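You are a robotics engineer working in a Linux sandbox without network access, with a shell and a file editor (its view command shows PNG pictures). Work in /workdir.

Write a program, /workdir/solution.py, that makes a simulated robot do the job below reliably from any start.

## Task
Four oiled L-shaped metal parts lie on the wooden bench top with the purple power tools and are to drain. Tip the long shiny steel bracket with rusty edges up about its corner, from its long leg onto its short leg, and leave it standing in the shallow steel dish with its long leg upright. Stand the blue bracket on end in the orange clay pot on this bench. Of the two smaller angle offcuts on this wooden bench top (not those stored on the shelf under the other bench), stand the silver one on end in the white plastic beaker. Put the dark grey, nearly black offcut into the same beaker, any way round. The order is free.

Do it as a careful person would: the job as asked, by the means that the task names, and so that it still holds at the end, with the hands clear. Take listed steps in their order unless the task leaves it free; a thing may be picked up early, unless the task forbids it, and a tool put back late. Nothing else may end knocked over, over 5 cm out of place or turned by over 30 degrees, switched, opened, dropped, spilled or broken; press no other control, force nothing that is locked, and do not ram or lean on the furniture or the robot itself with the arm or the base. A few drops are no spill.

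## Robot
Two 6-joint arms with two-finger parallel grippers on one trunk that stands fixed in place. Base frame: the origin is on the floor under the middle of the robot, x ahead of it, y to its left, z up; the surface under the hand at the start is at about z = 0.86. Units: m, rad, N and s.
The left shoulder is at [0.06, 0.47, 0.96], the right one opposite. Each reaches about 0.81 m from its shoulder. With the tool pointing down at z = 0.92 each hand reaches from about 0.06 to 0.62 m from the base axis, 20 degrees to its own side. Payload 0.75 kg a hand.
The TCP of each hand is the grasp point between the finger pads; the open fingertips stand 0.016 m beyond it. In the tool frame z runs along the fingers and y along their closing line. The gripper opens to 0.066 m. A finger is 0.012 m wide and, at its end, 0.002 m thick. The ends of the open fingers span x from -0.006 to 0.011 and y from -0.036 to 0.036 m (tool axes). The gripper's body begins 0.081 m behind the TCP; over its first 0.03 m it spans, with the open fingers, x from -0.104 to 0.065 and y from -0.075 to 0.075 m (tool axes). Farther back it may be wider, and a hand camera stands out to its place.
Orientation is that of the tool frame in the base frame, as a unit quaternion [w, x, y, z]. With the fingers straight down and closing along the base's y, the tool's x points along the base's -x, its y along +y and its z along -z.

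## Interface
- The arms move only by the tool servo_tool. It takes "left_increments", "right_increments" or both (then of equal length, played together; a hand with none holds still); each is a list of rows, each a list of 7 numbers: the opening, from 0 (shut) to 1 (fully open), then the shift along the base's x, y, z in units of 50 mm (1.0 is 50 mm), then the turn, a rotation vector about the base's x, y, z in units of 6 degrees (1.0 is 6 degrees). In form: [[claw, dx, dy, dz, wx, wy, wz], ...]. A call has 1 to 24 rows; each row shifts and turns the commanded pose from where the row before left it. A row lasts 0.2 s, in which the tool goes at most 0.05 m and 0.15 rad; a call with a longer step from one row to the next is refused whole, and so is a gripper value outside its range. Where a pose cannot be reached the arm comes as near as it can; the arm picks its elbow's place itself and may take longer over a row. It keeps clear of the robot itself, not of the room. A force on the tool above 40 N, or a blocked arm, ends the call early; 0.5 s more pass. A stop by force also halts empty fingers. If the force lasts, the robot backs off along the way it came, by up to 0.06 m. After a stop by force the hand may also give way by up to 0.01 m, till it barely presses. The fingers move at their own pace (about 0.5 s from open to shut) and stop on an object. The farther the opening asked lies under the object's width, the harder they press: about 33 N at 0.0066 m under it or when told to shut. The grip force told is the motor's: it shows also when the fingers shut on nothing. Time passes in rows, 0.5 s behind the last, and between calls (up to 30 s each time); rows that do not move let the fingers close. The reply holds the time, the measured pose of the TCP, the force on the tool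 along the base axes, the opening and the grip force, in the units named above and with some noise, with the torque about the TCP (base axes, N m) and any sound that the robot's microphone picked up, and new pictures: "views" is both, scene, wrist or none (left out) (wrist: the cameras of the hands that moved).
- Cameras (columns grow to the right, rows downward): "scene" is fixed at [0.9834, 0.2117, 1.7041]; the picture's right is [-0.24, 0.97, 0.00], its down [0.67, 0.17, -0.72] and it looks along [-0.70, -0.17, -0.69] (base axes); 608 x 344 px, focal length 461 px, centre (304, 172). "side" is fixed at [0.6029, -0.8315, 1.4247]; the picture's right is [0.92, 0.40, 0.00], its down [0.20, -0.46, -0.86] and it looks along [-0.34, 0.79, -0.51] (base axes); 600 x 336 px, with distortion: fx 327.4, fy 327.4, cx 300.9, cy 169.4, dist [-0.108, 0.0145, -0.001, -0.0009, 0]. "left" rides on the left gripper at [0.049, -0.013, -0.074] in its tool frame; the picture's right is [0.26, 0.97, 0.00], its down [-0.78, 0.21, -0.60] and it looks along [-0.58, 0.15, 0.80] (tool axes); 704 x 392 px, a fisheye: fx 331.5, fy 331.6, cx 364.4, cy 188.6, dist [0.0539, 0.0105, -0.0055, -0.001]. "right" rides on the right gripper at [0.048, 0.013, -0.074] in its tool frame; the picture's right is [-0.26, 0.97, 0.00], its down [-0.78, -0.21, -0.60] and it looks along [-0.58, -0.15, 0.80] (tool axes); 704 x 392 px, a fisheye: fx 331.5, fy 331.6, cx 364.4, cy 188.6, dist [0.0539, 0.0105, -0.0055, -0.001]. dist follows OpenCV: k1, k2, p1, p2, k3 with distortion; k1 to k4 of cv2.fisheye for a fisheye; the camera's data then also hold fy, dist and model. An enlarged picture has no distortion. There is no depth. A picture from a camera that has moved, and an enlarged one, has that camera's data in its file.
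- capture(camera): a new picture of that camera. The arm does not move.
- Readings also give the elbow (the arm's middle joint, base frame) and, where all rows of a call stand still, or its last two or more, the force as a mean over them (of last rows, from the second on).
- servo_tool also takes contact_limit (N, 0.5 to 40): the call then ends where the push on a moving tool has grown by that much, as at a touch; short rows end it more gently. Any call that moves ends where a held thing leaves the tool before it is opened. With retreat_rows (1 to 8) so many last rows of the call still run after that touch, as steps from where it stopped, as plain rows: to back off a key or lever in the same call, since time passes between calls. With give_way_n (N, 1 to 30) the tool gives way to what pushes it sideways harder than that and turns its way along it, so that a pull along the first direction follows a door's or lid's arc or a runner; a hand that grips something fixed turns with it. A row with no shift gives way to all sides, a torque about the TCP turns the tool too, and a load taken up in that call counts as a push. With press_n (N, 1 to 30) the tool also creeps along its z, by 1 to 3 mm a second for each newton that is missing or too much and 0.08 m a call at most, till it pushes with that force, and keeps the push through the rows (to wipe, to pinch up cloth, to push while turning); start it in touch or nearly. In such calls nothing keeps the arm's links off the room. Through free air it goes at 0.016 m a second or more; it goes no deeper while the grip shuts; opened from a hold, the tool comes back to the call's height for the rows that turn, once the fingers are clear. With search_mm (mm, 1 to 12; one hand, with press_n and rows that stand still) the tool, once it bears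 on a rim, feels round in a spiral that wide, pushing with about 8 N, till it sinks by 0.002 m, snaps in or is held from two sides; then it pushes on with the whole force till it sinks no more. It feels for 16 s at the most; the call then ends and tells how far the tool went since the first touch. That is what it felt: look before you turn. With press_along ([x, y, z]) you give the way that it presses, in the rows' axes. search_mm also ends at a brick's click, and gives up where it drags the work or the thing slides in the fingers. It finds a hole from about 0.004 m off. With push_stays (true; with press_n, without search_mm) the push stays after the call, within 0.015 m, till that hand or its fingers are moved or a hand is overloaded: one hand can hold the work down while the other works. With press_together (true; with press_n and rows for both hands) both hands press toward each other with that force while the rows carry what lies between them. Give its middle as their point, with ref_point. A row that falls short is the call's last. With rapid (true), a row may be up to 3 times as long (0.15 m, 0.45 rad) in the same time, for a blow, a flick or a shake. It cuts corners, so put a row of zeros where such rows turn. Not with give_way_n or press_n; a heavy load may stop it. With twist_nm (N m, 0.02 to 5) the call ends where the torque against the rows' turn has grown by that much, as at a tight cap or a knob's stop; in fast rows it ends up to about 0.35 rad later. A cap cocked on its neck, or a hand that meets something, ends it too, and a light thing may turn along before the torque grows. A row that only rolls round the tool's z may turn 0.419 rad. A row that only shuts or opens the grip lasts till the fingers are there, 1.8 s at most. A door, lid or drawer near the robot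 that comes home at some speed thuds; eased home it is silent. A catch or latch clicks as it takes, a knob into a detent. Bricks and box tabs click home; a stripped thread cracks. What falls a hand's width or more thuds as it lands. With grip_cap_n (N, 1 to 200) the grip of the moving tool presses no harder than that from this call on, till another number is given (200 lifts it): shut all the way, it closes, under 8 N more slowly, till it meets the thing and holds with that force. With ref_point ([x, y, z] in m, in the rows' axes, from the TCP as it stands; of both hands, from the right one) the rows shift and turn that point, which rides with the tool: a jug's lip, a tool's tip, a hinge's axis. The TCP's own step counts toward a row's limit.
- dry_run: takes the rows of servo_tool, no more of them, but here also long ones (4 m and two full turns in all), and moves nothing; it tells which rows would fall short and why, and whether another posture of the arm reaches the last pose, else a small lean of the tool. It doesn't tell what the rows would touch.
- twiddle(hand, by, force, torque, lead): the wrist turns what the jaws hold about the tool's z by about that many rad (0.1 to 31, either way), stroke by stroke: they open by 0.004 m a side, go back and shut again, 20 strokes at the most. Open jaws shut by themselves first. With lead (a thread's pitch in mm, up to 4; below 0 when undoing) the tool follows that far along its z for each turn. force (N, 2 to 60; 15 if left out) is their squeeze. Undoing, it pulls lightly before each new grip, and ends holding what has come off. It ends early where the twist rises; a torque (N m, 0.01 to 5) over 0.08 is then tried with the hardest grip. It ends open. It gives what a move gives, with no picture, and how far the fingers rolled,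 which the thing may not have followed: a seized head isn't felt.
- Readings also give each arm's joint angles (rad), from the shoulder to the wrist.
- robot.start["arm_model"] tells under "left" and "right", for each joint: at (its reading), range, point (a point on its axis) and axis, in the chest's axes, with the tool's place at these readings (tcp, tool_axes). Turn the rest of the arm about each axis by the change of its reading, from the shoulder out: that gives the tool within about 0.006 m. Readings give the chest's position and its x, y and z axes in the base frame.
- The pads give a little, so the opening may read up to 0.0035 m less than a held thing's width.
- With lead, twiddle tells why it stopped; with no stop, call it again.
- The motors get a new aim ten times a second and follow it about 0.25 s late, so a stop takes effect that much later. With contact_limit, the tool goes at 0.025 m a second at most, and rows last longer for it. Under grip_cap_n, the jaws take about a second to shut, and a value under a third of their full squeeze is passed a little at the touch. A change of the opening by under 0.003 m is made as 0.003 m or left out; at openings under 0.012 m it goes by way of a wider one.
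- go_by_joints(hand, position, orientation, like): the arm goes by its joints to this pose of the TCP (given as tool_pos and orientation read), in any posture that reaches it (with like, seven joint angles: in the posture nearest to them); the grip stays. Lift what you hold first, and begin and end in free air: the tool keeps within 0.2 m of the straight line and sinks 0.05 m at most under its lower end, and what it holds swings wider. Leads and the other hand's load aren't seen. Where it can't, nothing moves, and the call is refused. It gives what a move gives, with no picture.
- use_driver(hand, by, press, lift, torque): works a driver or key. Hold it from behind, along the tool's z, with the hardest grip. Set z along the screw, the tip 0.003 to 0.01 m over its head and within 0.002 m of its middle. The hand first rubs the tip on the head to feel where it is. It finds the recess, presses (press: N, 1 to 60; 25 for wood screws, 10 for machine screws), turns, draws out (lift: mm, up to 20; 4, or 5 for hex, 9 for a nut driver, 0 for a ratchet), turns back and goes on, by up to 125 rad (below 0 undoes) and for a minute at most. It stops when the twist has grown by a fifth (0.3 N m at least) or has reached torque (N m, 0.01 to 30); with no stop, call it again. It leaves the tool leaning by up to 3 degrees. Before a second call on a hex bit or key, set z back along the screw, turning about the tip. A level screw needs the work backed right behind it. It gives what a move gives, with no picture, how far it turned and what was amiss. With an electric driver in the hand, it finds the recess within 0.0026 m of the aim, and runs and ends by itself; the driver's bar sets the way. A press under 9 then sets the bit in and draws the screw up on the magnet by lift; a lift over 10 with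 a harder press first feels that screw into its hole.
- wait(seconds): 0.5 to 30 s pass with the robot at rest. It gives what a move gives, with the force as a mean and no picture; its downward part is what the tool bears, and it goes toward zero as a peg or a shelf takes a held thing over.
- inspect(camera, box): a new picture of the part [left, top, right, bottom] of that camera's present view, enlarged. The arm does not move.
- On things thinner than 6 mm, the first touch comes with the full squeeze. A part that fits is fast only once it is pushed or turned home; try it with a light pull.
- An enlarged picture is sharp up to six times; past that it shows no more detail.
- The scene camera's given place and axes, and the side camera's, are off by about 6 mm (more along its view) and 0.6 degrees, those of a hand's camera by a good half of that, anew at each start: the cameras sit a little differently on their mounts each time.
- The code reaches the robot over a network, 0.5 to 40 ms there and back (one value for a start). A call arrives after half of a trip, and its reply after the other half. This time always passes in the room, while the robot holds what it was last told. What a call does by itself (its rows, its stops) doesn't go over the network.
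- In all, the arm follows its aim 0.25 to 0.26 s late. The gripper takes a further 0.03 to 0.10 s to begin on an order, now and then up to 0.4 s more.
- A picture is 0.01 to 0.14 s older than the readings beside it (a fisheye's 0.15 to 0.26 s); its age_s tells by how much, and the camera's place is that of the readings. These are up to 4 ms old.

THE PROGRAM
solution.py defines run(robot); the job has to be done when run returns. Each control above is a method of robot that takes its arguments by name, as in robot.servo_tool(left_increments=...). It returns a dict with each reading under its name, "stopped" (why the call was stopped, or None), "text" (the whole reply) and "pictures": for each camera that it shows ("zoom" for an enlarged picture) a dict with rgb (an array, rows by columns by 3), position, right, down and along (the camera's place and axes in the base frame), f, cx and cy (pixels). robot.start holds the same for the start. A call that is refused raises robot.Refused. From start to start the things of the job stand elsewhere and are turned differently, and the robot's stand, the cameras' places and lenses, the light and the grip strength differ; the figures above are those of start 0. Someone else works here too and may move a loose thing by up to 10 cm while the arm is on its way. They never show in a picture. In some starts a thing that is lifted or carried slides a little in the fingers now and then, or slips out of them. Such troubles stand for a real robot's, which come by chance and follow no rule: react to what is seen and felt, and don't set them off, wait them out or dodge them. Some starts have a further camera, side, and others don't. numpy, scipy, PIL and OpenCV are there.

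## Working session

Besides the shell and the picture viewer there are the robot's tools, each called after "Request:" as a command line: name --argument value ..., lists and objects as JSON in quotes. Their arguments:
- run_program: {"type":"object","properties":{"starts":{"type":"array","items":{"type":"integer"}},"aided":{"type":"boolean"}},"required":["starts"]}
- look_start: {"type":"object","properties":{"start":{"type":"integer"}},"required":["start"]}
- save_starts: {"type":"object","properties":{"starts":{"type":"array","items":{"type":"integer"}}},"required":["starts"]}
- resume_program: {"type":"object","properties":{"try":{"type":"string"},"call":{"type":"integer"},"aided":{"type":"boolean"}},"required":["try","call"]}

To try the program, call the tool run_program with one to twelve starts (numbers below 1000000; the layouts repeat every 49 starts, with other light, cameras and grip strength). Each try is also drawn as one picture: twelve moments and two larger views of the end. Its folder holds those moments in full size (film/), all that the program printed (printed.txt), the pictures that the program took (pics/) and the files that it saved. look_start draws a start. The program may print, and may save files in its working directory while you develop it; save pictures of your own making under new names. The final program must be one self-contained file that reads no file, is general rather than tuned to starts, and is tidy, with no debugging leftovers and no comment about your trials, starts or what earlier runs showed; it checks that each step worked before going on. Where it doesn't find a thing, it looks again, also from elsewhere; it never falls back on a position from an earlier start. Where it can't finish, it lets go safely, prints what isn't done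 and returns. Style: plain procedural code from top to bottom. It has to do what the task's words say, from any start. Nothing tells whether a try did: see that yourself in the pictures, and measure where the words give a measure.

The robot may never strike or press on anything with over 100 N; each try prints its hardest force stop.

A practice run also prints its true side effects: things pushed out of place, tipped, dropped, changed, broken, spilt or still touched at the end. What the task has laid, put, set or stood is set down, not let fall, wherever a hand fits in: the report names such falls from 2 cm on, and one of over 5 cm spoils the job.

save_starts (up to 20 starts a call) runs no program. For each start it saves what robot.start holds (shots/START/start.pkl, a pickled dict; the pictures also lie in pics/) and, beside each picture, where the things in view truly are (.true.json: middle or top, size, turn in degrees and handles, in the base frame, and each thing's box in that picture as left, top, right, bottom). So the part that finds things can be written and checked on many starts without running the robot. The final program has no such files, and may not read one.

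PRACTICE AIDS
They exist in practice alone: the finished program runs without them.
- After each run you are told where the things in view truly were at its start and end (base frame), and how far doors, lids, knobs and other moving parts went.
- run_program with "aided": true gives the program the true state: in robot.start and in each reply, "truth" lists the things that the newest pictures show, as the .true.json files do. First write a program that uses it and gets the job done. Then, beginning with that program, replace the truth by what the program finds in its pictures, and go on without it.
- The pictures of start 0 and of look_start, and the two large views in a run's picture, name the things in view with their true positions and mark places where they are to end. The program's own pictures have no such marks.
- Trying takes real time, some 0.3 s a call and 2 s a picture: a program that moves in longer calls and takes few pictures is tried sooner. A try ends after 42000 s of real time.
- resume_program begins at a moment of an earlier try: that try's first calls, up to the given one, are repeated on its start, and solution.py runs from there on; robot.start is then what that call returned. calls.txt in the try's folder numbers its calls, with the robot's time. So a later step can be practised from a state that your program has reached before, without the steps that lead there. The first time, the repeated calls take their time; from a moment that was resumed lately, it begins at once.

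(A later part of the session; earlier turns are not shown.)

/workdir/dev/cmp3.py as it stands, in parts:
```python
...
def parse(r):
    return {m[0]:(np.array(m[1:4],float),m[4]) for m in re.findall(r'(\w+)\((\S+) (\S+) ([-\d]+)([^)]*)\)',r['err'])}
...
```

```bash
cd /workdir; cat src/5_move.py
```

```text
# ---------------------------------------------------------------- moving

class Setback(Exception):
    """A step didn't go as planned; the hand gets clear and the step is planned anew."""


def command_for(w, hand, joints):
    """The pose to ask for so that the joints come to these readings: they sag under the arm's
    weight, and friction makes them trail on the side that they come from."""
    tool, elbow = forward(hand, joints)
    outward = turn(2, joints[0] * SIGN[hand][0])[:, 0]
    points = np.array([elbow, apply(tool, (0, 0, -WRIST)), tool[:3, 3]])
    lever = (0.25, 0.5, 0.25) @ ((points - SHOULDER[hand]) @ outward)
    sag = np.array([0, -lever * (4.0 if load_of(w, hand) else 3.4), -0.4, 0, 0, 0])
    friction = np.array([0.15, 0.42 + 1.7 * abs(lever), 0.36, 0.16, 0.18, 0.14])
    return forward(hand, joints + (sag + w.arms[hand].push * friction) * DEG)[0]


def send(w, hand, rows, **options):
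    arm, before, w.moving = w.arms[hand], read_joints(w, hand), hand
    rows = [[float(np.clip(arm.opening / FULL_OPENING, 0, 1)), *map(float, row)] for row in rows]
    w.reply = w.robot.servo_tool(**{hand + "_increments": rows}, **options)
    fade_drift(w, hand, norm(read_joints(w, hand) - before))
    if w.reply["stopped"] or "out of reach" in w.reply["text"]:
        arm.aim = read_joints(w, hand)
        arm.slack = arm.push = np.array([0.0, 1, 1, 0, 0, 0])
        raise Setback(w.reply["stopped"] or "out of the arm's reach")


def paced(hand, path, speed):
    """Joint readings along a path, a row apart, with a gentle start and end."""
    fine = np.vstack([np.linspace(a, b, 12, endpoint=False) for a, b in zip(path, path[1:])] + [path[-1]])
    lengths = np.maximum(norm(np.diff(forward(hand, fine)[0][:, :3, 3], axis=0), axis=1),
                         np.abs(np.diff(fine, axis=0)).max(1) / 4.5) + 1e-9
    gone = np.cumsum(lengths) - lengths / 2
    pace = np.minimum(speed, 0.003 + np.sqrt(0.008 * np.minimum(gone, lengths.sum() - gone)))
    times = np.append(0, np.cumsum(lengths / pace))
    rows = np.linspace(0, times[-1], int(times[-1] + 0.8) + 1 + (times[-1] < 0.2))[1:]
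    return np.column_stack([np.interp(rows, times, angles) for angles in fine.T])


def in_turns(here, step, slack):
    """A step as postures, each with its push against friction. Near full stretch, a shoulder and
    an elbow that pushed opposite ways would trip the force stop; there they move in turns."""
    if min(here[2], step[2]) > STRETCHED or slack[1] * slack[2] > -0.2:
        return [(step, slack)]
    rising, sinking = (1, 2) if slack[1] < 0 else (2, 1)
    count = int((np.abs(step - here)[1:3] / (0.6 * DEG, 1.2 * DEG)).min()) + 1
    half, alone = (step - here) / (2 * count), np.eye(6) - np.cos(here[3]) * np.eye(6)[4]
    ahead = half[rising] * alone[rising] - half[sinking] * alone[sinking]
    postures = []
    for joints in np.linspace(here, step, count + 1)[1:]:
        postures += 2 * [(joints - half + ahead, slack * (np.arange(6) != sinking))]
        postures += 2 * [(joints, slack * (np.arange(6) != rising))]
    return postures


def play(w, hand, path, speed, start=None, take_up=True):
    """Move through these joint readings at so many metres a row. The path is counted from the
    present readings, so that an error left over is made good, unless a start is given."""
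    arm = w.arms[hand]
    here = read_joints(w, hand) if start is None else start
    last, rows, marks = command_for(w, hand, here), [], []
    for step in paced(hand, np.vstack([here, path]), speed):
        if take_up:
            arm.slack = np.clip(arm.slack + (step - here) / (0.12 * DEG), -1, 1)
        for joints, arm.push in in_turns(here, step, arm.slack):
            tool = command_for(w, hand, joints)
            row = np.append((tool - last)[:3, 3] / 0.05, vector_of(tool @ inv(last)) / (6 * DEG))
            pieces = int(max(norm(row[:3]) / 0.9, norm(row[3:]) / 1.35)) + 1
            rows += [row / pieces] * pieces
            marks += [tool] * pieces
            last = tool
        here = step
    arm.aim = here
    for k in range(0, len(rows), 23):
        send(w, hand, rows[k:k + 23] + [np.zeros(6)])
        behind = inv(marks[k:k + 23][-1]) @ read_tool(w, hand)
        if norm(behind[:3, 3]) > 0.06 or norm(vector_of(behind)) > 0.3:
            raise Setback("the arm didn't follow")


def lag(w, hand, point=FINGERTIP):
    """How far a point of the tool is from where it was sent."""
    return apply(where(w, hand), point) - apply(tool_at(w, hand, w.arms[hand].aim), point)


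def move_through(w, hand, tools, speed):
    path = joints_for(w, hand, np.array(tools))
    steps = np.diff(np.vstack([read_joints(w, hand), path]), axis=0)
    w.arms[hand].goal = path[-1]
    if (np.minimum(path - JOINT_LOW, JOINT_HIGH - path) < -0.11).any() or np.abs(steps).max() > 1.0:
        raise Setback("out of the arm's reach")
    play(w, hand, path, speed)


def move_straight(w, hand, tool, speed=0.012):
    here = where(w, hand)
    six = np.append(tool[:3, 3] - here[:3, 3], vector_of(tool @ inv(here)))
    count = int(max(norm(six[:3]) / speed, norm(six[3:]) / 0.06)) + 1
    move_through(w, hand, twist(np.outer(np.arange(1, count + 1) / count, six), here[:3, 3]) @ here, speed)


def settle(w, hand, tool, point=FINGERTIP, tolerance=0.0018):
    """Nudge the joints until a point of the tool is where it should be; height matters less."""
    goal = joints_for(w, hand, tool)
    for _ in range(6):
        here, now = read_joints(w, hand), where(w, hand)
        miss = (apply(now, point) - apply(tool, point)) * (1, 1, 0.6)
        if norm(miss) < tolerance and norm(vector_of(now @ inv(tool))) < DEG:
            break
        if np.abs(goal - here).max() > 0.25:
            raise Setback("the arm didn't get there")
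        play(w, hand, [np.where(np.abs(goal - here) > 0.08 * DEG, goal, here)], 0.012)


def set_fingers(w, hand, opening, rows=3, **options):
    w.arms[hand].opening = opening
    send(w, hand, np.zeros((rows, 6)), **options)


def touch_down(w, hand, tool, point, beyond=0.012):
    """Lower the tool toward a pose until it stops following, and leave it barely pressing.
    Before it has begun to sink, it may only be friction that holds it."""
    step, level = 0.002, apply(tool, point)[2]
    heights = [apply(where(w, hand), point)[2] - level]
    origin = read_joints(w, hand)
    offset = origin - joints_for(w, hand, raised(tool, heights[0]))
    for height in np.arange(heights[0] - step, -beyond - 0.025, -step):
        play(w, hand, [joints_for(w, hand, raised(tool, height)) + offset], 0.01, origin)
        origin = w.arms[hand].aim
        heights.append(apply(where(w, hand), point)[2] - level)
        stalled = sum(earlier < heights[-1] + 0.0009 for earlier in heights[:-1])
        sunk, near = heights[0] - heights[-1] > 0.002, heights[-1] < 0.005
        if stalled >= ((2 if near else 3) if sunk else 7) and heights[-1] - height > 0.004:
            back = raised(tool, heights[-1] - 0.001)
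            play(w, hand, [joints_for(w, hand, back) + offset], 0.01, origin, take_up=False)
            return
        if heights[-1] < -beyond:
            break
    raise Setback("felt nothing underneath")


def find_path(w, hand, goal, upright):
    """A clear way to the goal's joint readings, over a map of likely postures; or None."""
    room, opening = obstacles(w, hand), max(w.reply[hand + "_width"], w.arms[hand].opening)
    load = load_of(w, hand)
    held = inv(grip_on(w, load)) if load else None

    def clearance(tools):
        gaps = np.minimum(hand_clearance(room, hand, tools, opening), apply(tools, FINGERTIP)[:, 2] - BENCH_Z)
        if load:
            points = apply(tools @ held, PART_POINTS[load])
            gaps = np.min([gaps, distance(room, points), points[..., 2].min(-1) - BENCH_Z], 0)
        if upright:
            gaps[np.abs(long_axis(load, tools @ held)[:, 2]) < np.cos(20 * DEG)] = -1
        return gaps

    ends = np.array([read_joints(w, hand), goal])
    end_tools = tool_at(w, hand, ends)
    end_gaps = clearance(end_tools)
    if end_gaps.min() == -1 and upright:
        return None

    def allowed(joints):
        tools = tool_at(w, hand, joints)
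        away = (norm(tools[:, None, :3, 3] - end_tools[:, :3, 3], axis=-1)
                + 0.1 * norm(tools[:, None, :3, :3] - end_tools[:, :3, :3], axis=(-1, -2)))
        return clearance(tools) >= np.minimum((end_gaps + 0.25 * away - 0.003).min(1), 0.022)

    lifted = np.array([raised(end_tools @ pose(position=(0, 0, -back)), height)
                       for back in (0, 0.04) for height in (0.025, 0.05, 0.09, 0.14, 0.2)])
    lowest = np.maximum(JOINT_LOW, (-9, -9, STRETCHED + 0.02, -9, -9, -9))
    lifted = np.clip(joints_for(w, hand, lifted), lowest, JOINT_HIGH)
    for count in (60, 400):
        picks, share = w.random.integers(len(lifted), size=(2, count)), w.random.random((count, 1))
        nodes = lifted[picks[0], 0] * share + lifted[picks[1], 1] * (1 - share)
        nodes += w.random.standard_normal((count, 6)) * w.random.random((count, 1)) * (0.3, 0.3, 0.3, 0.5, 0.4, 0.5)
        if upright:
            tools = tool_at(w, hand, nodes)
            along = long_axis(load, tools @ held)
            level = rotation_of(np.cross(along, UP) * np.sign(along[:, 2:]))
            nodes = joints_for(w, hand, pose(level @ tools[:, :3, :3], tools[:, :3, 3]))
        nodes = np.vstack([lifted.reshape(-1, 6), np.clip(nodes, lowest, JOINT_HIGH)])
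        nodes = np.vstack([ends, nodes[allowed(nodes)]])
        lengths = norm((nodes[:, None] - nodes) * (1.5, 1.5, 1.2, 0.5, 0.7, 0.35), axis=-1)
        graph, cleared = lengths ** 1.3 + 0.12, set()
        for _ in range(count + 150):
            total, previous = dijkstra(graph, indices=1, return_predecessors=True)
            if not np.isfinite(total[0]):
                break
            route = [0]
            while route[-1] != 1:
                route.append(previous[route[-1]])
            for i, j in set(zip(route, route[1:])) - cleared:
                if allowed(np.linspace(nodes[i], nodes[j], int(lengths[i, j] / 0.03) + 3)).all():
                    cleared.add((i, j))
                else:
                    graph[i, j] = graph[j, i] = 0
            if cleared.issuperset(zip(route, route[1:])):
                return nodes[route[1:]]
    return None


def travel(w, hand, tool, upright=False):
    """Take a hand to a pose by a clear way; a part that can swivel is kept upright if it can be."""
    goal = w.arms[hand].goal = joints_for(w, hand, tool)
    path = find_path(w, hand, goal, upright)
    if path is None and upright:
        path = find_path(w, hand, goal, False)
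    if path is None:
        raise Setback("no clear way")
    play(w, hand, path, 0.022 if load_of(w, hand) else 0.032)


def other_hand(hand):
    return HANDS[1 - HANDS.index(hand)]


def park(w, hand):
    """Take a hand up and out to its own side."""
    tool = tool_pose((0.29, 1.15 * SHOULDER[hand][1], 1.17), 0.0, 15 * DEG)
    if norm(where(w, hand)[:3, 3] - tool[:3, 3]) > 0.05:
        travel(w, hand, tool)


# ---------------------------------------------------------------- looking

def zoom_on(w, camera, point, reach):
    """An enlarged view of a fixed camera around a point, or None if it doesn't see it."""
    picture = w.fixed[camera]
    axes = np.array([picture[k] for k in ("right", "down", "along")])
    local = axes @ (point - picture["position"])
    pixel, size = project(picture, local), np.array(picture["rgb"].shape[1::-1])
    if not in_picture(picture, pixel):
        return None
    half = np.minimum(reach * picture["f"] / norm(local) * size / size[1], size / 2)
    pixel = np.clip(pixel, half, size - half)
    box = [int(value) for value in np.append(pixel - half, pixel + half)]
    return new_view(w, camera, w.robot.inspect(camera=camera, box=box)["pictures"]["zoom"])


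def take_views(w, hand, point, reach=0.13):
    views = [zoom_on(w, camera, point, reach) for camera in w.fixed]
    if hand:
        views.append(new_view(w, hand, w.robot.capture(camera=hand)["pictures"][hand]))
    return [view for view in views if view]


def freeze(w, views):
    """Keep views for use after the arm has moved on."""
    for view in views:
        if view.camera in HANDS:
            view.drift = w.x[SLOT[view.camera + " drift"]].copy()
    return views


def middle(w, name):
    return apply(where(w, name), middle_of(name) + (CUPS[name].profile[-1][1] / 2 * UP if name in CUPS else 0))


def better_pose(w, views, name, watched):
    """A pose at which a thing shows clearly better than at the noted one, or None."""
    thing, (seen, share) = w.things[name], support(w, views, name)
    if thing.hand:
        if watched and share < 0.55:
            return try_poses(w, views, name, swivelled_poses(thing.frame), SLIPPED, 0.4, thing.hand)
    elif name in PARTS and in_cup(w, name):
        if watched and share < 0.45:
            frame = search_cup(w, views, name, where(w, name), 0.5)
            if frame is None and share < 0.3:
                return search(w, views, name, resting_poses(name), 0.6)
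            return frame
    elif watched and share < (0.72 if name in PARTS else 0.55):
        return search(w, views, name, resting_poses(name)[:1 if share > 0.5 else None])
    elif seen > 0.25 and share < 0.4:
        return search(w, views, name, resting_poses(name), 0.62)
    return None


def has_gone(w, views, name):
    """Whether a thing that should show plainly on the top doesn't."""
    if w.things[name].hand or (name in PARTS and in_cup(w, name)):
        return False
    seen, share = support(w, views, name)
    return seen > 0.15 and share < 0.33


def lose(w, name):
    w.lost[name] = where(w, name)
    del w.things[name]


def observe(w, views, watched=()):
    """Bring what is known up to date with new pictures. The watched things, and any that
    plainly aren't where they were, are sought anew."""
    hands = [view.camera for view in views if view.camera in HANDS]
    for view in views:
        if view.camera in hands:
            fit_fingers(w, view)
    fingers = [hand for hand in hands if w.arms[hand].sighted and w.reply[hand + "_width"] > 0.06]
    for name in watched:
        if not w.things[name].hand:
            lengthwise = 0.006 * np.abs(long_axis(name, where(w, name))) * (1, 1, 0) * (name in PARTS)
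            loosen(w, name, NUDGED + np.append(lengthwise, np.zeros(3)))
    before = remembered(w)
    update(w, views, list(w.things) + fingers)
    poses = {name: better_pose(w, views, name, name in watched) for name in without(w.things, "bench")}
    moved = {name: frame for name, frame in poses.items() if frame is not None}
    gone = [name for name in watched if name not in moved and has_gone(w, views, name)]
    if moved or gone:
        w.x, w.cov, w.things = before
        for name, frame in moved.items():
            for part in contents(w, name):
                set_thing(w, part, frame @ inv(where(w, name)) @ where(w, part), LOOSE)
            hand, level = w.things[name].hand, name in CUPS or has_room(w, name, frame)
            set_thing(w, name, frame, SLIPPED if hand else LYING if level else LOOSE, hand)
        for name in gone:
            lose(w, name)
        update(w, views, list(w.things) + fingers)
    if gone:
        raise Setback(TITLE[gone[0]] + " isn't where it was")


def look(w, hand, watched, point=None):
    observe(w, take_views(w, hand, middle(w, watched[0]) if point is None else point), watched)


def viewpoints(w, hand, point):
    """Poses from which a hand's camera sees a point between the open fingers, the best first."""
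    heading, lean, height = grid(np.arange(-180, 180, 15) * DEG, np.arange(-20, 51, 10) * DEG, [1.10, 1.14, 1.18]).T
    rotation = tool_pose(np.zeros(3), heading, lean)[:, :3, :3]
    sight = rotation @ unit(np.array([-0.55, 0, 0.83]))
    eye = point + sight * ((height + 0.08 - point[2]) / np.minimum(sight[:, 2], -0.1))[:, None]
    tools = pose(rotation, eye - rotation @ HAND_CAMERA)
    joints = joints_for(w, hand, tools)
    costs = strain(joints) + 12 * norm(eye - point, axis=1) + 0.25 * np.abs(joints - read_joints(w, hand)).sum(1)
    good = np.isfinite(costs)
    tools, costs, eye = tools[good], costs[good], eye[good]
    costs[hand_clearance(obstacles(w, hand), hand, tools, FULL_OPENING) < 0.035] = np.inf
    around = point + grid([-0.05, 0, 0.05], [-0.05, 0, 0.05], [0.01])
    outfit = blocks(OUTFIT[1:], where(w, "bench"))
    costs += [4 * behind_blocks(outfit, place, around, 0.005).mean() for place in eye]
    return tools[np.argsort(costs)[:np.isfinite(costs).sum()]]


def go_and_see(w, hand, point, watched=(), rank=0):
    """Look at a point with the fixed cameras and, from nearby, with an empty hand's camera."""
    tools = viewpoints(w, hand, point)
    if len(tools):
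        park(w, other_hand(hand))
        travel(w, hand, tools[min(rank, len(tools) - 1)])
        if w.arms[hand].opening < FULL_OPENING:
            set_fingers(w, hand, FULL_OPENING)
    views = take_views(w, hand, point, 0.15)
    observe(w, views, watched)
    return freeze(w, views)


def nearer_hand(point):
    return min(HANDS, key=lambda hand: norm(point - SHOULDER[hand]))


SEARCH_ORDER = ("pot", "beaker", "blue", "dark", "dish", "steel", "silver")


def find(w, views, name, rotations):
    """Seek a missing thing on the top, and note it if it is found."""
    frame = search(w, views, name, rotations)
    if frame is not None:
        set_thing(w, name, frame, SQUARE if name == "bench" else LYING)
        update(w, views, [name])


def find_fallen(w, views, name):
    """Seek a missing thing that may lie any way up, or with one end or side on something."""
    find(w, views, name, resting_poses(name))
    if name in PARTS and (name not in w.things or support(w, views, name)[1] < 0.85):
        frame = search_propped(w, views, name)
        if frame is not None:
            set_thing(w, name, frame, LOOSE)
            update(w, views, [name])


def first_look(w):
    """Find the bench, and roughly the things on it, before the hands go near."""
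    pictures = w.robot.start["pictures"]
    for hand in HANDS:
        fit_fingers(w, new_view(w, hand, pictures[hand]))
    fixed = [new_view(w, camera, pictures[camera]) for camera in w.fixed]
    find(w, fixed, "bench", [np.eye(3)])
    for y in (0.5, 0.3):
        if "bench" not in w.things:
            for hand in HANDS:
                move_straight(w, hand, tool_pose((0.33, np.copysign(y, SHOULDER[hand][1]), 1.2), 0.0, 0.8))
            fixed = [new_view(w, camera, w.robot.capture(camera=camera)["pictures"][camera])
                     for camera in (*w.fixed, *HANDS)]
            find(w, fixed, "bench", [np.eye(3)])
    for name in SEARCH_ORDER if "bench" in w.things else ():
        find(w, fixed, name, [np.eye(3)])


def survey(w, count):
    """Look over the top with both hands, which also calibrates them, and seek all that is
    missing or shows badly. Each further survey looks from other places."""
    views = []
    for hand, y in (("right", 0.08), ("right", -0.2), ("left", 0.2), ("left", 0.48)):
        views += go_and_see(w, hand, apply(where(w, "bench"), (-0.17, y, 0.02)), rank=14 * count)
    for name in SEARCH_ORDER:
        settled = name not in w.things or (in_cup(w, name) if name in PARTS else contents(w, name))
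        if not settled and support(w, views, name)[1] < (0.72 if name in PARTS else 0.6):
            del w.things[name]
    for name in SEARCH_ORDER:
        if name not in w.things and count:
            find_fallen(w, views, name)
        elif name not in w.things:
            find(w, views, name, [np.eye(3)])
    for name, twin in (OFFCUTS, OFFCUTS[::-1]):
        if name not in w.things and twin in w.things:   # one may have been taken for the other
            kept = remembered(w)
            set_thing(w, name, where(w, twin), STOOD if in_cup(w, twin) else LYING)
            del w.things[twin]
            find(w, views, twin, resting_poses(twin)[:1])
            if twin not in w.things:
                w.x, w.cov, w.things = kept


def seek(w, name, frame):
    """Look for a thing around the place where it was last, also in its cup."""
    point = np.append(apply(frame, middle_of(name))[:2], BENCH_Z + 0.03)
    views = []
    for rank in (0, 25):
        views += go_and_see(w, nearer_hand(point), point, rank=rank)
        find_fallen(w, views, name)
        if name not in w.things and GOAL.get(name) in w.things:
            cup = where(w, GOAL[name])
            if norm((point - cup[:3, 3])[:2]) < 0.07:
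                drop = height_of(name, frame) - CUPS[GOAL[name]].seat
                fallen = search_cup(w, views, name, raised(frame, -drop), 0.4)
                if fallen is not None:
                    set_thing(w, name, fallen, LOOSE)
                    update(w, views, [name])
        if name in w.things:
            return
```

```bash
cd /workdir; cat src/6_task.py; cat dev/wrapper.py; cat dev/devrun.py
```

```text
# ---------------------------------------------------------------- the steps

TIPPING_FORCE = {"steel": 12, "blue": 8, "silver": 10, "dark": 10}


def holds(w, hand):
    """Whether the opening still is that of the grip."""
    holding = w.arms[hand].holding
    return abs(w.reply[hand + "_width"] - holding) < max(0.0013, 0.15 * holding)


def check_grip(w, hand):
    if not holds(w, hand):
        raise Setback(TITLE[load_of(w, hand)] + " has slipped out")


def check_load(w, hand, watched=(), point=None, spread=GRIPPED):
    """See how the part sits in the fingers now."""
    check_grip(w, hand)
    loosen(w, load_of(w, hand), spread)
    look(w, hand, [load_of(w, hand), *watched], point)


def pick(w, plan):
    """Bring the hand over the part, look, come down on it and grip it."""
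    hand, name, planned = plan.hand, plan.name, where(w, plan.name)

    def target():
        look(w, hand, [name])
        frame = where(w, name)
        if shifted(planned, frame, name) > 0.012:
            w.arms[hand].goal = None
            raise Setback(TITLE[name] + " isn't where it was")
        room = obstacles(w, hand, [name])
        if hand_clearance(room, hand, raised(frame @ plan.grip, [0, 0.02]), plan.opening).min() < 0:
            raise Setback("no room for the fingers at " + TITLE[name])
        return frame @ plan.grip

    park(w, other_hand(hand))
    w.arms[hand].opening = plan.opening
    travel(w, hand, above(planned @ plan.grip))
    tool = raised(target(), 0.028)
    move_straight(w, hand, tool)
    settle(w, hand, tool)
    tool = target()
    on_top = apply(tool, FINGERTIP)[2] < BENCH_Z + 0.006
    move_straight(w, hand, raised(tool, 0.01 * on_top), 0.008)
    settle(w, hand, raised(tool, 0.01 * on_top))
    if on_top:
        touch_down(w, hand, tool, FINGERTIP)
    force = TIPPING_FORCE[name] if plan.kind == "tip" else 200
    set_fingers(w, hand, 0.0, 7, grip_cap_n=force)
    if w.reply[hand + "_width"] > plan.width + 0.003:   # a light grip may stick on the top
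        set_fingers(w, hand, 0.0, 5, grip_cap_n=200)
        set_fingers(w, hand, 0.0, grip_cap_n=force)
    w.arms[hand].holding = w.reply[hand + "_width"]
    if not plan.width - 0.0022 < w.arms[hand].holding < plan.width + 0.003:
        raise Setback("the fingers missed " + TITLE[name])
    frame = inv(where(w, hand)) @ where(w, name)
    squaring = np.cross(frame[:3, :3] @ plan.grip[:3, 1], (0, 1, 0))
    frame = twist(np.append(np.zeros(3), squaring), FINGERTIP) @ frame
    frame[1, 3] -= apply(frame @ plan.grip, FINGERTIP)[1]
    set_thing(w, name, frame, [0.002, 0.0007, 0.002, 1.5 * DEG, 2 * DEG, 1.5 * DEG], hand)


def tip_up(w, plan):
    """Swing the gripped end up about the far corner, which stays pressed onto the top, in stages
    with a look after each. The light grip lets the part swivel; it is tightened at the end."""
    hand, name, lean = plan.hand, plan.name, plan.first
    anchor = apply(inv(plan.grip), plan.point)
    for stage, rows in enumerate((7, 10, 18, 18, 18)):
        frame, point = where(w, name), apply(grip_on(w, name), anchor)
        parts, angles, ahead = tipping_arc(name, frame, point, plan.axis, plan.slide,
                                           np.linspace(0, 1, 19))
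        if stage > 2 and abs(angles[-1]) < 3 * DEG:
            break
        down = np.clip(height_of(name, frame) + 0.001, 0, 0.01) * (stage > 0)
        points = apply(parts, point) - np.outer(ramp(np.arange(19), 0, 5), down * UP)
        tools = tipping_tools(points, angles, ahead, plan.facing, lean, plan.last, anchor)
        move_through(w, hand, tools[1:rows + 1], 0.009)
        lean = np.arcsin(plan.facing * ahead @ tools[rows, :3, 2])
        set_thing(w, name, inv(tools[rows]) @ pose(position=-down * UP) @ parts[rows], GRIPPED, hand)
        check_load(w, hand)
    set_fingers(w, hand, 0.0, grip_cap_n=200)
    w.arms[hand].holding = w.reply[hand + "_width"]
    move_straight(w, hand, raised(where(w, hand), 0.028), 0.008)


def take_up(w, plan):
    pick(w, plan)
    if plan.kind == "tip":
        tip_up(w, plan)
    else:
        move_straight(w, plan.hand, above(where(w, plan.hand)), 0.01)
    check_load(w, plan.hand)


def let_go(w, hand, width):
    """Loosen the grip by degrees, so that the part settles before the fingers leave it."""
    name = load_of(w, hand)
    for force in (10, 3):
        set_fingers(w, hand, 0.0, grip_cap_n=force)
    set_thing(w, name, where(w, name), STOOD)
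    set_fingers(w, hand, w.reply[hand + "_width"] + 0.005)
    set_fingers(w, hand, release_opening(width), grip_cap_n=200)


def hover_over_cup(w, plan):
    """Carry the held part over its cup. Gives the pose that it is to have in the cup's frame."""
    hand, name, cup = plan.hand, plan.name, GOAL[plan.name]
    for _ in range(4):
        grip = grip_on(w, name)
        costs, stood = placings(w, hand, name, grip[None], plan.width)
        if not np.isfinite(costs[0]):
            raise Setback("no way into " + TITLE[cup])
        hover = raised(where(w, cup) @ stood[0], hover_height(cup))
        travel(w, hand, hover @ grip, plan.kind == "tip")
        check_load(w, hand, [cup, *contents(w, cup)], over_rim(w, cup))
        cost = stand_costs(w, hand, name, stood, grip_on(w, name)[None], plan.width)[0, 0]
        hover = raised(where(w, cup) @ stood[0], hover_height(cup))
        if cost < costs[0] + 2 and shifted(hover, where(w, name), name) < 0.025:
            return stood[0]
    raise Setback("can't line up with " + TITLE[cup])


def over_rim(w, cup):
    return apply(where(w, cup), (0, 0, CUPS[cup].profile[-1][1] + 0.03))


def stand_in_cup(w, plan):
    """Lower the held part into its cup until it stands, and let go."""
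    hand, name, cup = plan.hand, plan.name, GOAL[plan.name]
    stood = hover_over_cup(w, plan)

    def lower_to(height, tolerance):
        grip = grip_on(w, name)
        tool = where(w, cup) @ stood @ grip
        foot = apply(inv(grip), foot_frame(name, grip[:3, 3])[:3, 3])
        move_straight(w, hand, raised(tool, height), 0.01)
        settle(w, hand, raised(tool, height), foot, tolerance)
        check_grip(w, hand)
        return tool, foot

    for _ in range(3):
        lower_to(hover_height(cup) - 0.006, 0.002)
        check_load(w, hand, [cup], over_rim(w, cup))
        miss = shifted(raised(where(w, cup) @ stood, hover_height(cup) - 0.006), where(w, name), name)
        if miss > 0.025:
            raise Setback("can't line up with " + TITLE[cup])
        if miss < 0.006:
            break
    touch_down(w, hand, *lower_to(0.012, 0.0015), 0.022)
    w.unchecked = [other for other in CUPS if other == cup or contents(w, other)]
    let_go(w, hand, plan.width)
    move_straight(w, hand, withdrawn(where(w, hand)), 0.008)
    check_cup(w, hand, cup, name)


def check_cup(w, hand, cup, *names):
    w.unchecked.remove(cup)
    if cup in w.things:
        watched = list(dict.fromkeys([cup, *names, *contents(w, cup)]))
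        go_and_see(w, hand, over_rim(w, cup), watched)


def lay_down(w, plan, spot):
    """Lay the held part on the top."""
    hand, name = plan.hand, plan.name
    if spot is None:
        raise Setback("no place to put " + TITLE[name] + " down")
    travel(w, hand, above(spot @ grip_on(w, name)), plan.kind == "tip")
    check_load(w, hand)
    if distance(obstacles(w, hand), apply(spot[None], PART_POINTS[name]))[0] < 0.008:
        raise Setback("the place is taken")
    tool = spot @ grip_on(w, name)
    move_straight(w, hand, raised(tool, 0.01), 0.01)
    settle(w, hand, raised(tool, 0.01), tolerance=0.003)
    touch_down(w, hand, tool, FINGERTIP, 0.015)
    let_go(w, hand, plan.width)
    set_thing(w, name, spot, LYING)
    move_straight(w, hand, above(where(w, hand)))
    look(w, hand, [name])


def set_down_here(w, plan):
    """The last resort: lower the held part onto whatever is under it, and let go."""
    hand, name = plan.hand, plan.name
    touch_down(w, hand, raised(where(w, hand), -height_of(name, where(w, name))), FINGERTIP, 0.03)
    let_go(w, hand, plan.width)
    lose(w, name)
    move_straight(w, hand, withdrawn(where(w, hand)), 0.008)


def deliver(w, plan, attempt):
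    """Bring the held part where the plan wants it; failing that, put it down again."""
    if plan.kind == "shift" and attempt == 0:
        lay_down(w, plan, plan.spot)
    elif plan.kind != "shift" and attempt < 2 and GOAL[plan.name] in w.things:
        stand_in_cup(w, plan)
    elif attempt < 5:
        lay_down(w, plan, spot_aside(w, plan))
    else:
        set_down_here(w, plan)


def get_clear(w):
    """After a setback: note what has left the fingers, and lift the hand off what it touches."""
    hand, arm = w.moving, w.arms[w.moving]
    if arm.goal is not None:
        arm.failed.append(arm.goal)
    if load_of(w, hand) and not holds(w, hand):
        lose(w, load_of(w, hand))
    load = load_of(w, hand)
    if load or arm.opening == 0:
        opening = 0.0 if load else release_opening(max(arm.holding, w.reply[hand + "_width"]))
        set_fingers(w, hand, opening, grip_cap_n=200)
    tools = raised(where(w, hand), [0, 0.03])
    gaps = hand_clearance(obstacles(w, hand), hand, tools, w.reply[hand + "_width"])
    low, bent = tools[0, 2, 3] < BENCH_Z + 0.24, joints_for(w, hand, tools[1])[2] > 0.7
    if low and bent and gaps[1] > min(gaps[0], 0.01) - 0.002:
        move_straight(w, hand, tools[1], 0.008)


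def parts_to_do(w):
    return [name for name in PARTS if name in w.things and GOAL[name] in w.things and not in_cup(w, name)]


def work(w):
    """Take the next step that the state of things calls for, until there is none left."""
    plan, attempts, surveys = None, 0, 0
    for step in range(90):
        missing = len(w.things) < len(COLOUR)
        try:
            if plan and load_of(w, plan.hand):
                attempts += 1
                deliver(w, plan, attempts - 1)
            elif step > 80:
                return
            elif w.lost:
                seek(w, *w.lost.popitem())
            elif surveys == 0 or (missing and surveys < 3):
                surveys += 1
                survey(w, surveys - 1)
            elif plan := next_plan(w, parts_to_do(w)):
                attempts = 0
                take_up(w, plan)
            elif w.unchecked:
                cup = w.unchecked[0]
                check_cup(w, nearer_hand(middle(w, cup)) if cup in w.things else None, cup)
            elif surveys < 5 and not all(in_cup(w, name) for name in PARTS):
                surveys += 1
                survey(w, surveys - 1)
            else:
                return
        except (Setback, w.robot.Refused) as setback:
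            print(f"Setback: {setback}")
            with suppress(Setback, w.robot.Refused):
                get_clear(w)


def run(robot):
    w = new_world(robot)
    with suppress(Setback, robot.Refused):
        first_look(w)
    if "bench" in w.things:
        work(w)
        for hand in HANDS * 2:
            with suppress(Setback, robot.Refused):
                park(w, hand)
    for name in PARTS:
        state = "Done" if in_cup(w, name) else "Not done"
        print(f"{state}: {TITLE[name]} standing in {TITLE[GOAL[name]]}")
import sys; sys.path.insert(0,'/workdir/dev')
from devrun import run
import sys;sys.path.insert(0,'/workdir/dev')
import numpy as np,pickle,time,copy,cv2,traceback,json,os
import sol as S, viz
NM={'gate bracket':'steel','powder coated bracket':'blue','steel parts dish':'dish','clay pot':'pot','plastic beaker':'beaker','angle offcut':'off'}
OPT=json.load(open('/workdir/dev/opt.json'))
class Proxy:
    def __init__(s,r): s._r=r;s.start=r.start;s.Refused=r.Refused;s.n=0;s.t=0;s.truth={};s.log=[];s.note(r.start)
    def note(s,r):
        s.t=r.get('t',s.t)
        if r.get('pictures') and 'truth' in r: s.fresh=[t for t in r['truth'] if t['name'] in NM and t['centre'][2]>0.8];s.acc+=s.fresh
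    acc=[]
    def __getattr__(s,k):
        f=getattr(s._r,k)
        def g(**kw):
            r=f(**kw);s.n+=1;s.note(r);s.log.append((s.n,k,kw,{a:b for a,b in r.items() if a not in('pictures','truth')}))
            if r.get('stopped'): print('   STOPPED call',s.n,r['stopped'])
            extra=[l for l in r.get('text','').split('\n') if l and not l.startswith(('left','right','t:','chest','stops so'))]
            if extra and k=='servo_tool': print('   TEXT',s.n,' / '.join(extra)[:300])
            return r
        return g
def errs(w,acc):
    out=[]
    for n in w.things:
        if n=='bench': continue
        F=S.where(w,n);c=S.apply(F,S.middle_of(n)) if n in S.PARTS else S.middle(w,n)
        ts=[t for t in acc if NM[t['name']]==(n if n not in('silver','dark') else 'off')]
        if not ts: continue
        t=min(ts,key=lambda t:np.linalg.norm(np.array(t['centre'])-c));e=(c-t['centre'])*1000
        s='%s(%.0f %.0f %.0f'%(n,*e)
        if n in S.PARTS:
            ax=S.long_axis(n,F)
            if abs(ax[2])<0.5: s+=' y%.0f'%((np.degrees(np.arctan2(ax[1],ax[0]))-t['yaw']+90)%180-90)
            if t['tilt'] or abs(F[2,2])<0.999: s+=' t%.0f/%d'%(np.degrees(np.arccos(np.clip(F[2,2],-1,1))),t['tilt'])
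        out.append(s+')')
    return ' '.join(out)
def snap(w):
    d={k:v for k,v in vars(w).items() if k!='robot'};d['reply']={k:v for k,v in w.reply.items() if k not in('pictures','truth')};return copy.deepcopy(d)
def run(robot):
    R=Proxy(robot)
    if OPT.get('noside') and int(round(sum(robot.start['left_tool_pos'])*1e4))%OPT['noside']==0: print('NOSIDE');R.start=dict(R.start,pictures={k:v for k,v in R.start['pictures'].items() if k!='side'})
    cnt=[0];t0=time.time()
    def wrap(name):
        f=getattr(S,name)
        def g(w,*a,**k):
            d=[x if isinstance(x,str) else ('%s %s %s c%.1f'%(x.kind,x.name,x.hand,x.cost) if hasattr(x,'kind') else None) for x in a]
            print('[%d t%.0f] %s'%(R.n,R.t,name),*[x for x in d if x]);t=time.process_time()
            try: r=f(w,*a,**k)
            except S.Setback as e: print('    !! %s: %s'%(name,e));raise
            if name in('settle','touch_down','travel'):
                h=a[0];T=a[1];P=a[2] if len(a)>2 and isinstance(a[2],np.ndarray) else S.FINGERTIP
                print('      off',np.round((S.apply(S.where(w,h),P)-S.apply(T,P))*1000,1),'lag',np.round(S.lag(w,h,P)*1000,1),'w %.4f'%w.reply[h+'_width'],'F',w.reply[h+'_wrist_force'],'calls->',R.n)
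            if name=='next_plan': print('      cpu %.0f'%(time.process_time()-t), {k:(np.round(v,3) if np.ndim(v)==0 and not isinstance(v,str) else v) for k,v in vars(r).items() if np.ndim(v)==0 and k in('first','last','slide','facing','opening','then')} if r else None)
            return r
        setattr(S,name,g)
    for n in OPT['wrap']:
        if hasattr(S,n): wrap(n)
    obs=S.observe;tv=S.take_views
    def take_views(*a,**k): R.acc=[];return tv(*a,**k)
    def observe(w,views,watched=(),*a,**k):
        i=cnt[0];cnt[0]+=1;t=time.process_time();pre=errs(w,R.acc)
        pickle.dump((snap(w),[(v.camera,v.picture) for v in views],watched,R.acc),open('obs_%02d.pkl'%i,'wb'))
        moved.clear()
        try: obs(w,views,watched,*a,**k)
        finally:
            print('[%d t%.0f] obs %d'%(R.n,R.t,i),list(watched),*(['MOVED',moved] if moved else []),'cpu %.1f'%(time.process_time()-t),' '.join('%.2f/%.2f'%S.support(w,views,n) for n in watched if n in w.things))
            if R.acc: print('      post',errs(w,R.acc))
            for n in watched:
                if n in S.BRACKETS and n in w.things and R.acc:
                    F=S.where(w,n);ts=[t for t in R.acc if NM[t['name']]==n]
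                    if ts and w.things[n].hand or ts and S.height_of(n,F)<.004: print('      corner',np.round((ts[-1]['centre']-F[:3,:3]@S.middle_of(n)-S.BENCH_Z*S.UP)*1000).astype(int),*(['grip',np.round(S.apply(S.grip_on(w,n),S.FINGERTIP)*1000).astype(int)] if w.things[n].hand else []))
                if n in S.PARTS and n in w.things and abs(S.long_axis(n,S.where(w,n))[2])>.3: print('      up %.0f'%np.degrees(np.arccos(min(1,abs(S.long_axis(n,S.where(w,n))[2])))))
            viz.tile([viz.draw(w,v) for v in views],'obs_%02d.jpg'%i,3)
    moved=[];bp=S.better_pose
    def better_pose(w,views,name,watched):
        r=bp(w,views,name,watched)
        if r is not None: moved.append(name)
        return r
    S.better_pose=better_pose
    S.observe=observe;S.take_views=take_views
    try:
        if OPT['mode']=='survey': w=S.new_world(R);S.survey(w);print('final',errs(w,R.start.get('truth') and [t for t in R.start['truth'] if t['name'] in NM and t['centre'][2]>0.8] or []));print({k:np.round(w.x[S.SLOT[k]]*(1000 if 'joints' not in k else 57.3),1) for k in S.SPREAD if k not in S.COLOUR})
        elif OPT['mode']=='resume':
            import t6
            w,V,wa,_=t6.load(*OPT['from']);obs(w,V,wa);w.robot=R;w.reply=robot.start
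            for h,a in w.arms.items(): a.__dict__.setdefault('push',a.slack)
            exec(OPT['do'],dict(vars(S),w=w))
        else: S.run(R)
    except Exception: print(traceback.format_exc())
    pickle.dump(R.log,open('log.pkl','wb'))
    print('END calls',R.n,'t',R.t,'real %.0f'%(time.time()-t0),'\n'*3000)
```

```bash
cd /workdir; cat dev/build.sh; cat dev/ed.py; awk 'length>100{print FILENAME":"FNR": "length}' src/*.py | wc -l; awk 'length>105{print FILENAME":"FNR": "length}' src/*.py | wc -l; cat > dev/unused.py <<'E'
import ast,sys,collections
src=open('/workdir/dev/sol.py').read();T=ast.parse(src)
loads=collections.Counter(n.id for n in ast.walk(T) if isinstance(n,ast.Name) and isinstance(n.ctx,ast.Load))
for n in T.body:
    if isinstance(n,(ast.FunctionDef,ast.ClassDef)) and not loads[n.name]: print('unused def',n.name)
    if isinstance(n,ast.Assign):
        for m in ast.walk(n):
            if isinstance(m,ast.Name) and isinstance(m.ctx,ast.Store) and not loads[m.id]: print('unused const',m.id)
    if isinstance(n,(ast.Import,ast.ImportFrom)):
        for a in n.names:
            if not loads[a.asname or a.name]: print('unused import',a.name)
for f in ast.walk(T):
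    if isinstance(f,ast.FunctionDef):
        l={n.id for n in ast.walk(f) if isinstance(n,ast.Name) and isinstance(n.ctx,ast.Load)}
        s={n.id for n in ast.walk(f) if isinstance(n,ast.Name) and isinstance(n.ctx,ast.Store)}|{a.arg for a in f.args.args}
        for x in s-l-{'_'}: print('unused local',f.name,x)
import builtins
g={n.name for n in T.body if isinstance(n,(ast.FunctionDef,ast.ClassDef))}|{m.id for n in T.body if isinstance(n,ast.Assign) for m in ast.walk(n) if isinstance(m,ast.Name) and isinstance(m.ctx,ast.Store)}|{a.asname or a.name for n in T.body if isinstance(n,(ast.Import,ast.ImportFrom)) for a in n.names}|set(dir(builtins))
for f in T.body:
    if isinstance(f,ast.FunctionDef):
        s=set()
        for n in ast.walk(f):
            if isinstance(n,ast.Name) and isinstance(n.ctx,ast.Store): s.add(n.id)
            if isinstance(n,ast.arg): s.add(n.arg)
            if isinstance(n,ast.FunctionDef): s.add(n.name)
            if isinstance(n,ast.ExceptHandler) and n.name: s.add(n.name)
        for n in ast.walk(f):
            if isinstance(n,ast.Name) and isinstance(n.ctx,ast.Load) and n.id not in s|g: print('undefined',f.name,n.id)
        sh=(s-{f.name})&(g-set(dir(builtins)))
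        if sh-{'name','points'}: print('shadows',f.name,sh-{'name','points'})
E
python dev/unused.py; awk 'length>100{print FILENAME":"FNR":"$0}' src/*.py
```

```text
#!/bin/sh
cd /workdir; cat src/[0-9]_*.py > dev/sol.py
class F:
    def __init__(s,p): s.p='/workdir/src/'+[f for f in __import__('os').listdir('/workdir/src') if f.startswith(str(p))][0];s.s=open(s.p).read()
    def rep(s,a,b):
        assert s.s.count(a)==1,(s.s.count(a),a);s.s=s.s.replace(a,b);return s
    def between(s,a,b,new):
        i=s.s.index(a);j=s.s.index(b,i) if b else len(s.s);s.s=s.s[:i]+new+s.s[j:];return s
    def __enter__(s): return s
    def __exit__(s,t,*a):
        if t is None: open(s.p,'w').write(s.s)
59
29
unused def lag
unused def run
unused local can_rest w
shadows turn {'k'}
shadows forward {'hand'}
shadows inverse {'hand'}
shadows blocks {'middle'}
shadows finger_section {'k'}
shadows arm_blocks {'hand'}
shadows behind_blocks {'middle'}
shadows new_world {'hand', 'spread', 'camera'}
shadows read_joints {'hand'}
shadows read_tool {'hand'}
shadows tool_at {'hand'}
shadows joints_for {'hand'}
shadows set_thing {'hand', 'spread'}
shadows loosen {'spread'}
shadows load_of {'hand'}
shadows fade_drift {'hand', 'travel'}
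shadows arm_solids {'hand'}
shadows new_view {'k', 'camera'}
shadows project {'k'}
shadows hidden {'hand'}
shadows prism_edges {'k'}
shadows batten_edges {'middle'}
shadows outline {'k'}
shadows outlines {'camera'}
shadows nearest_edges {'k'}
shadows colour_map {'camera'}
shadows likely_poses {'k'}
shadows try_poses {'hand', 'spread'}
shadows search {'spread'}
shadows fit_fingers {'hand'}
shadows obstacles {'hand'}
shadows hand_clearance {'hand'}
shadows sequence_costs {'hand', 'k'}
shadows stand_costs {'hand'}
shadows placings {'hand'}
shadows approach_costs {'hand'}
shadows best_tipping {'hand', 'k'}
shadows best_pick {'hand', 'k'}
shadows free_spots {'middle'}
shadows lifting_ways {'hand', 'k'}
shadows laying_strain {'hand'}
shadows best_shift {'hand', 'k'}
shadows spot_aside {'hand', 'k'}
shadows next_plan {'hand'}
shadows command_for {'hand'}
shadows send {'hand'}
shadows paced {'hand'}
shadows play {'hand', 'k', 'take_up'}
shadows lag {'hand'}
shadows move_through {'hand'}
shadows move_straight {'hand'}
shadows settle {'hand'}
shadows set_fingers {'hand'}
shadows touch_down {'hand'}
shadows find_path {'hand'}
shadows travel {'hand'}
shadows other_hand {'hand'}
shadows park {'hand'}
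shadows zoom_on {'k', 'camera'}
shadows take_views {'hand', 'camera'}
shadows observe {'hand'}
shadows look {'hand'}
shadows viewpoints {'hand'}
shadows go_and_see {'hand'}
shadows nearer_hand {'hand'}
shadows first_look {'hand', 'camera'}
shadows survey {'hand'}
shadows holds {'hand'}
shadows check_grip {'hand'}
shadows check_load {'hand', 'spread'}
shadows pick {'hand'}
shadows tip_up {'hand'}
shadows let_go {'hand'}
shadows hover_over_cup {'hand'}
shadows stand_in_cup {'hand'}
shadows check_cup {'hand'}
shadows lay_down {'hand'}
shadows set_down_here {'hand'}
shadows get_clear {'hand'}
shadows run {'hand'}
src/1_base.py:228:                           ((x1 - x0) / 2, (y1 - y0) / 2, 0.005), 0, 0.0) for side in (-1, 1)], tool)
src/1_base.py:250:    offset = np.stack([np.hypot(local[..., 0], local[..., 1]) + cup.wall / 2, local[..., 2]], -1) - foot
src/1_base.py:276:    return ((square > 0) & (t * norm(ray, axis=1) > 0.004) & (t < 1) & (z > 0) & (z < height)).any(0)
src/2_world.py:59:    base, drift = twist(w.x[SLOT[hand + " base"]], SHOULDER[hand]), twist(w.x[SLOT[hand + " drift"]])
src/3_sight.py:94:            rows += [(start + (end - start) * (k + 0.5) / n, (end - start) / n, *faces) for k in range(n)]
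src/3_sight.py:111:        rows += [(point, points[1] - points[0], corners.mean(0) + (0, 0.01, 0) - point) for point in points]
src/3_sight.py:251:    quality = here / (here + 12) * (0.15 + inside) * (1 - 0.6 * outside) * (here >= before) * (here > after)
src/3_sight.py:254:    return offsets[best[1]] + np.clip(0.25 * (before[best] - after[best]) / bend, -0.5, 0.5), quality[best]
src/3_sight.py:278:        across = [np.einsum("ni,nij->nj", line.normals[::2], flow) for line, flow in zip(lines, flows)]
src/3_sight.py:279:        strength, directions = np.linalg.eigh(sum((a.T @ a / len(a) for a in across), np.zeros_like(root)))
src/3_sight.py:290:            soft, out = cv2.GaussianBlur(line.colour, (0, 0), gap * 0.7), gap * line.normals[::2, None]
src/3_sight.py:308:                weight = line.weight * quality * (quality > 0.1) / (1 + (miss / (0.4 * radius)) ** 2) ** 2
src/3_sight.py:312:                pull += soften @ ((slope.T * weight) @ offset + normal @ line.motion @ (start - mean))
src/3_sight.py:329:    up = max((frame[:3, :3] @ rotation[2] for rotation in resting_poses(name)), key=lambda up: up[2])
src/3_sight.py:343:                     apply(frame, grid([-half[0] - 0.025, half[0] + 0.025], [-0.015, 0, 0.015], [0.0]))]
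src/3_sight.py:349:        inside = [0.8 * r0 * circle + 0.01 * UP, (r1 - 0.006) * circle + rim, 0.5 * r1 * circle + rim]
src/3_sight.py:350:        return np.eye(4), np.vstack(inside), np.vstack([(r1 + 0.01) * circle + rim, (r1 + 0.005) * circle])
src/3_sight.py:362:    return ((local > np.add(FREE_TOP[0], margin)) & (local < np.subtract(FREE_TOP[1], margin))).all(-1)
src/3_sight.py:371:    gaps = np.min([distance(others, np.stack([points, points * (1, 1, 0) + (BENCH_Z + 0.002) * UP], 1))]
src/4_plan.py:28:            solids += [(frame, half, rounding + 0.02) for frame, half, rounding in arm_solids(w, other)]
src/4_plan.py:30:    solids += [solid for name in names if name in PARTS for solid in part_blocks(name, where(w, name))]
src/4_plan.py:42:            best[near] = np.minimum(best[near], (block_distance([solid], points[near]) - radii).min(-1))
src/4_plan.py:46:            best[near] = np.minimum(best[near], (wall_distance(name, frame, points[near]) - radii).min(-1))
src/4_plan.py:52:    fingers, body = apply(tools, np.vstack([finger, finger * (1, -1, 1)])), apply(tools, BODY[:, :3])
src/4_plan.py:55:    return np.min([distance(room, fingers), distance(room, body, BODY[:, 3]), distance(room, forearm, 0.042),
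src/4_plan.py:83:            clearance[live] = np.minimum(clearance[live], hand_clearance(room, hand, sequences[live, k], opening))
src/4_plan.py:123:    fit = np.min([distance(room, apply(raised(parts, h), PART_POINTS[name])) for h in (0, lift / 2, lift)], 0)
src/4_plan.py:129:        sequences = np.stack([raised(tools, lift), raised(tools, lift / 2), tools, withdrawn(tools)], 1)
src/4_plan.py:130:        costs[good] += sequence_costs(w, obstacles(w, None, [name]), hand, sequences, release_opening(width))
src/4_plan.py:139:    offsets = 0.021 * turn(2, np.arange(8) * np.pi / 4)[..., 0] if cup == "beaker" else np.zeros((1, 3))
src/4_plan.py:160:                lean, share, short = grid(np.arange(-50, 51, 5) * DEG, [-0.25, 0, 0.25], [0, 0.005, 0.01]).T
src/4_plan.py:191:        return [((a - inset, 0, t / 2), axis, across, cost) for inset, cost in ((0.024, 0.0), (0.016, 0.8))]
src/4_plan.py:193:        return [((a / 2, end * (width / 2 - 0.014), a / 2), unit(np.array([1, 0, -1])), a * np.sqrt(2), 0.0)
src/4_plan.py:201:    along, axis = frame[:3, :3] @ foot_frame(name, point)[:3, 2], unit(frame[:3, :3] @ axis * (1, 1, 0))
src/4_plan.py:235:            parts, angles, ahead = tipping_arc(name, frame, point, axis, slide, np.linspace(0, 1, 7))
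src/4_plan.py:238:            gaps = distance(room, apply(np.concatenate([parts[2:], raised(parts[-1:], 0.02)]), PART_POINTS[name]))
src/4_plan.py:254:                                  & (swivel < angles[-1] + DEG) & (np.abs(leans) < 51 * DEG)[:, None])
src/4_plan.py:263:                                  grip=inv(frame) @ tools[k, 0], opening=openings[i[k]], point=point, axis=axis,
src/4_plan.py:277:    if max(norm(place[:2, 3] - SHOULDER[hand][:2]) for place in (frame, where(w, GOAL[name]))) > 0.82:
src/4_plan.py:302:    x, y, yaw = grid(np.arange(x0 + 0.03, x1, 0.03), np.arange(y0 + 0.18, y1 - 0.05, 0.035), np.arange(-180, 180, 20) * DEG).T
src/4_plan.py:307:    good = on_bench(w, apply(spots, block_points(part_blocks(name), 1)), 0.012).all(1) & (effort < 2)
src/4_plan.py:308:    good[good] = distance(obstacles(w, None, [name]), apply(spots[good], PART_POINTS[name][::2])) > 0.022
src/4_plan.py:348:    ways, (spots, effort) = lifting_ways(w, name), free_spots(w, name, levelled(name, where(w, name)))
src/4_plan.py:361:                cost += approach_costs(w, way.hand, name, spots[k], spots[k:k + 1] @ way.grip, way.width)[0][0]
src/4_plan.py:382:                cost = effort[k] + approach_costs(w, hand, name, spots[k], spots[k:k + 1] @ grip, width)[0][0]
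src/4_plan.py:400:    best = cheapest(best_pick(w, hand, name, where(w, name), known) for name in names for hand in HANDS)
src/5_move.py:32:    fine = np.vstack([np.linspace(a, b, 12, endpoint=False) for a, b in zip(path, path[1:])] + [path[-1]])
src/5_move.py:101:    move_through(w, hand, twist(np.outer(np.arange(1, count + 1) / count, six), here[:3, 3]) @ here, speed)
src/5_move.py:151:        gaps = np.minimum(hand_clearance(room, hand, tools, opening), apply(tools, FINGERTIP)[:, 2] - BENCH_Z)
src/5_move.py:178:        nodes += w.random.standard_normal((count, 6)) * w.random.random((count, 1)) * (0.3, 0.3, 0.3, 0.5, 0.4, 0.5)
src/5_move.py:259:    return apply(where(w, name), middle_of(name) + (CUPS[name].profile[-1][1] / 2 * UP if name in CUPS else 0))
src/5_move.py:304:            lengthwise = 0.006 * np.abs(long_axis(name, where(w, name))) * (1, 1, 0) * (name in PARTS)
src/5_move.py:308:    poses = {name: better_pose(w, views, name, name in watched) for name in without(w.things, "bench")}
src/5_move.py:331:    heading, lean, height = grid(np.arange(-180, 180, 15) * DEG, np.arange(-20, 51, 10) * DEG, [1.10, 1.14, 1.18]).T
src/5_move.py:337:    costs = strain(joints) + 12 * norm(eye - point, axis=1) + 0.25 * np.abs(joints - read_joints(w, hand)).sum(1)
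src/5_move.py:395:                move_straight(w, hand, tool_pose((0.33, np.copysign(y, SHOULDER[hand][1]), 1.2), 0.0, 0.8))
src/6_task.py:82:        set_thing(w, name, inv(tools[rows]) @ pose(position=-down * UP) @ parts[rows], GRIPPED, hand)
src/6_task.py:147:        miss = shifted(raised(where(w, cup) @ stood, hover_height(cup) - 0.006), where(w, name), name)
src/6_task.py:225:    return [name for name in PARTS if name in w.things and GOAL[name] in w.things and not in_cup(w, name)]
```

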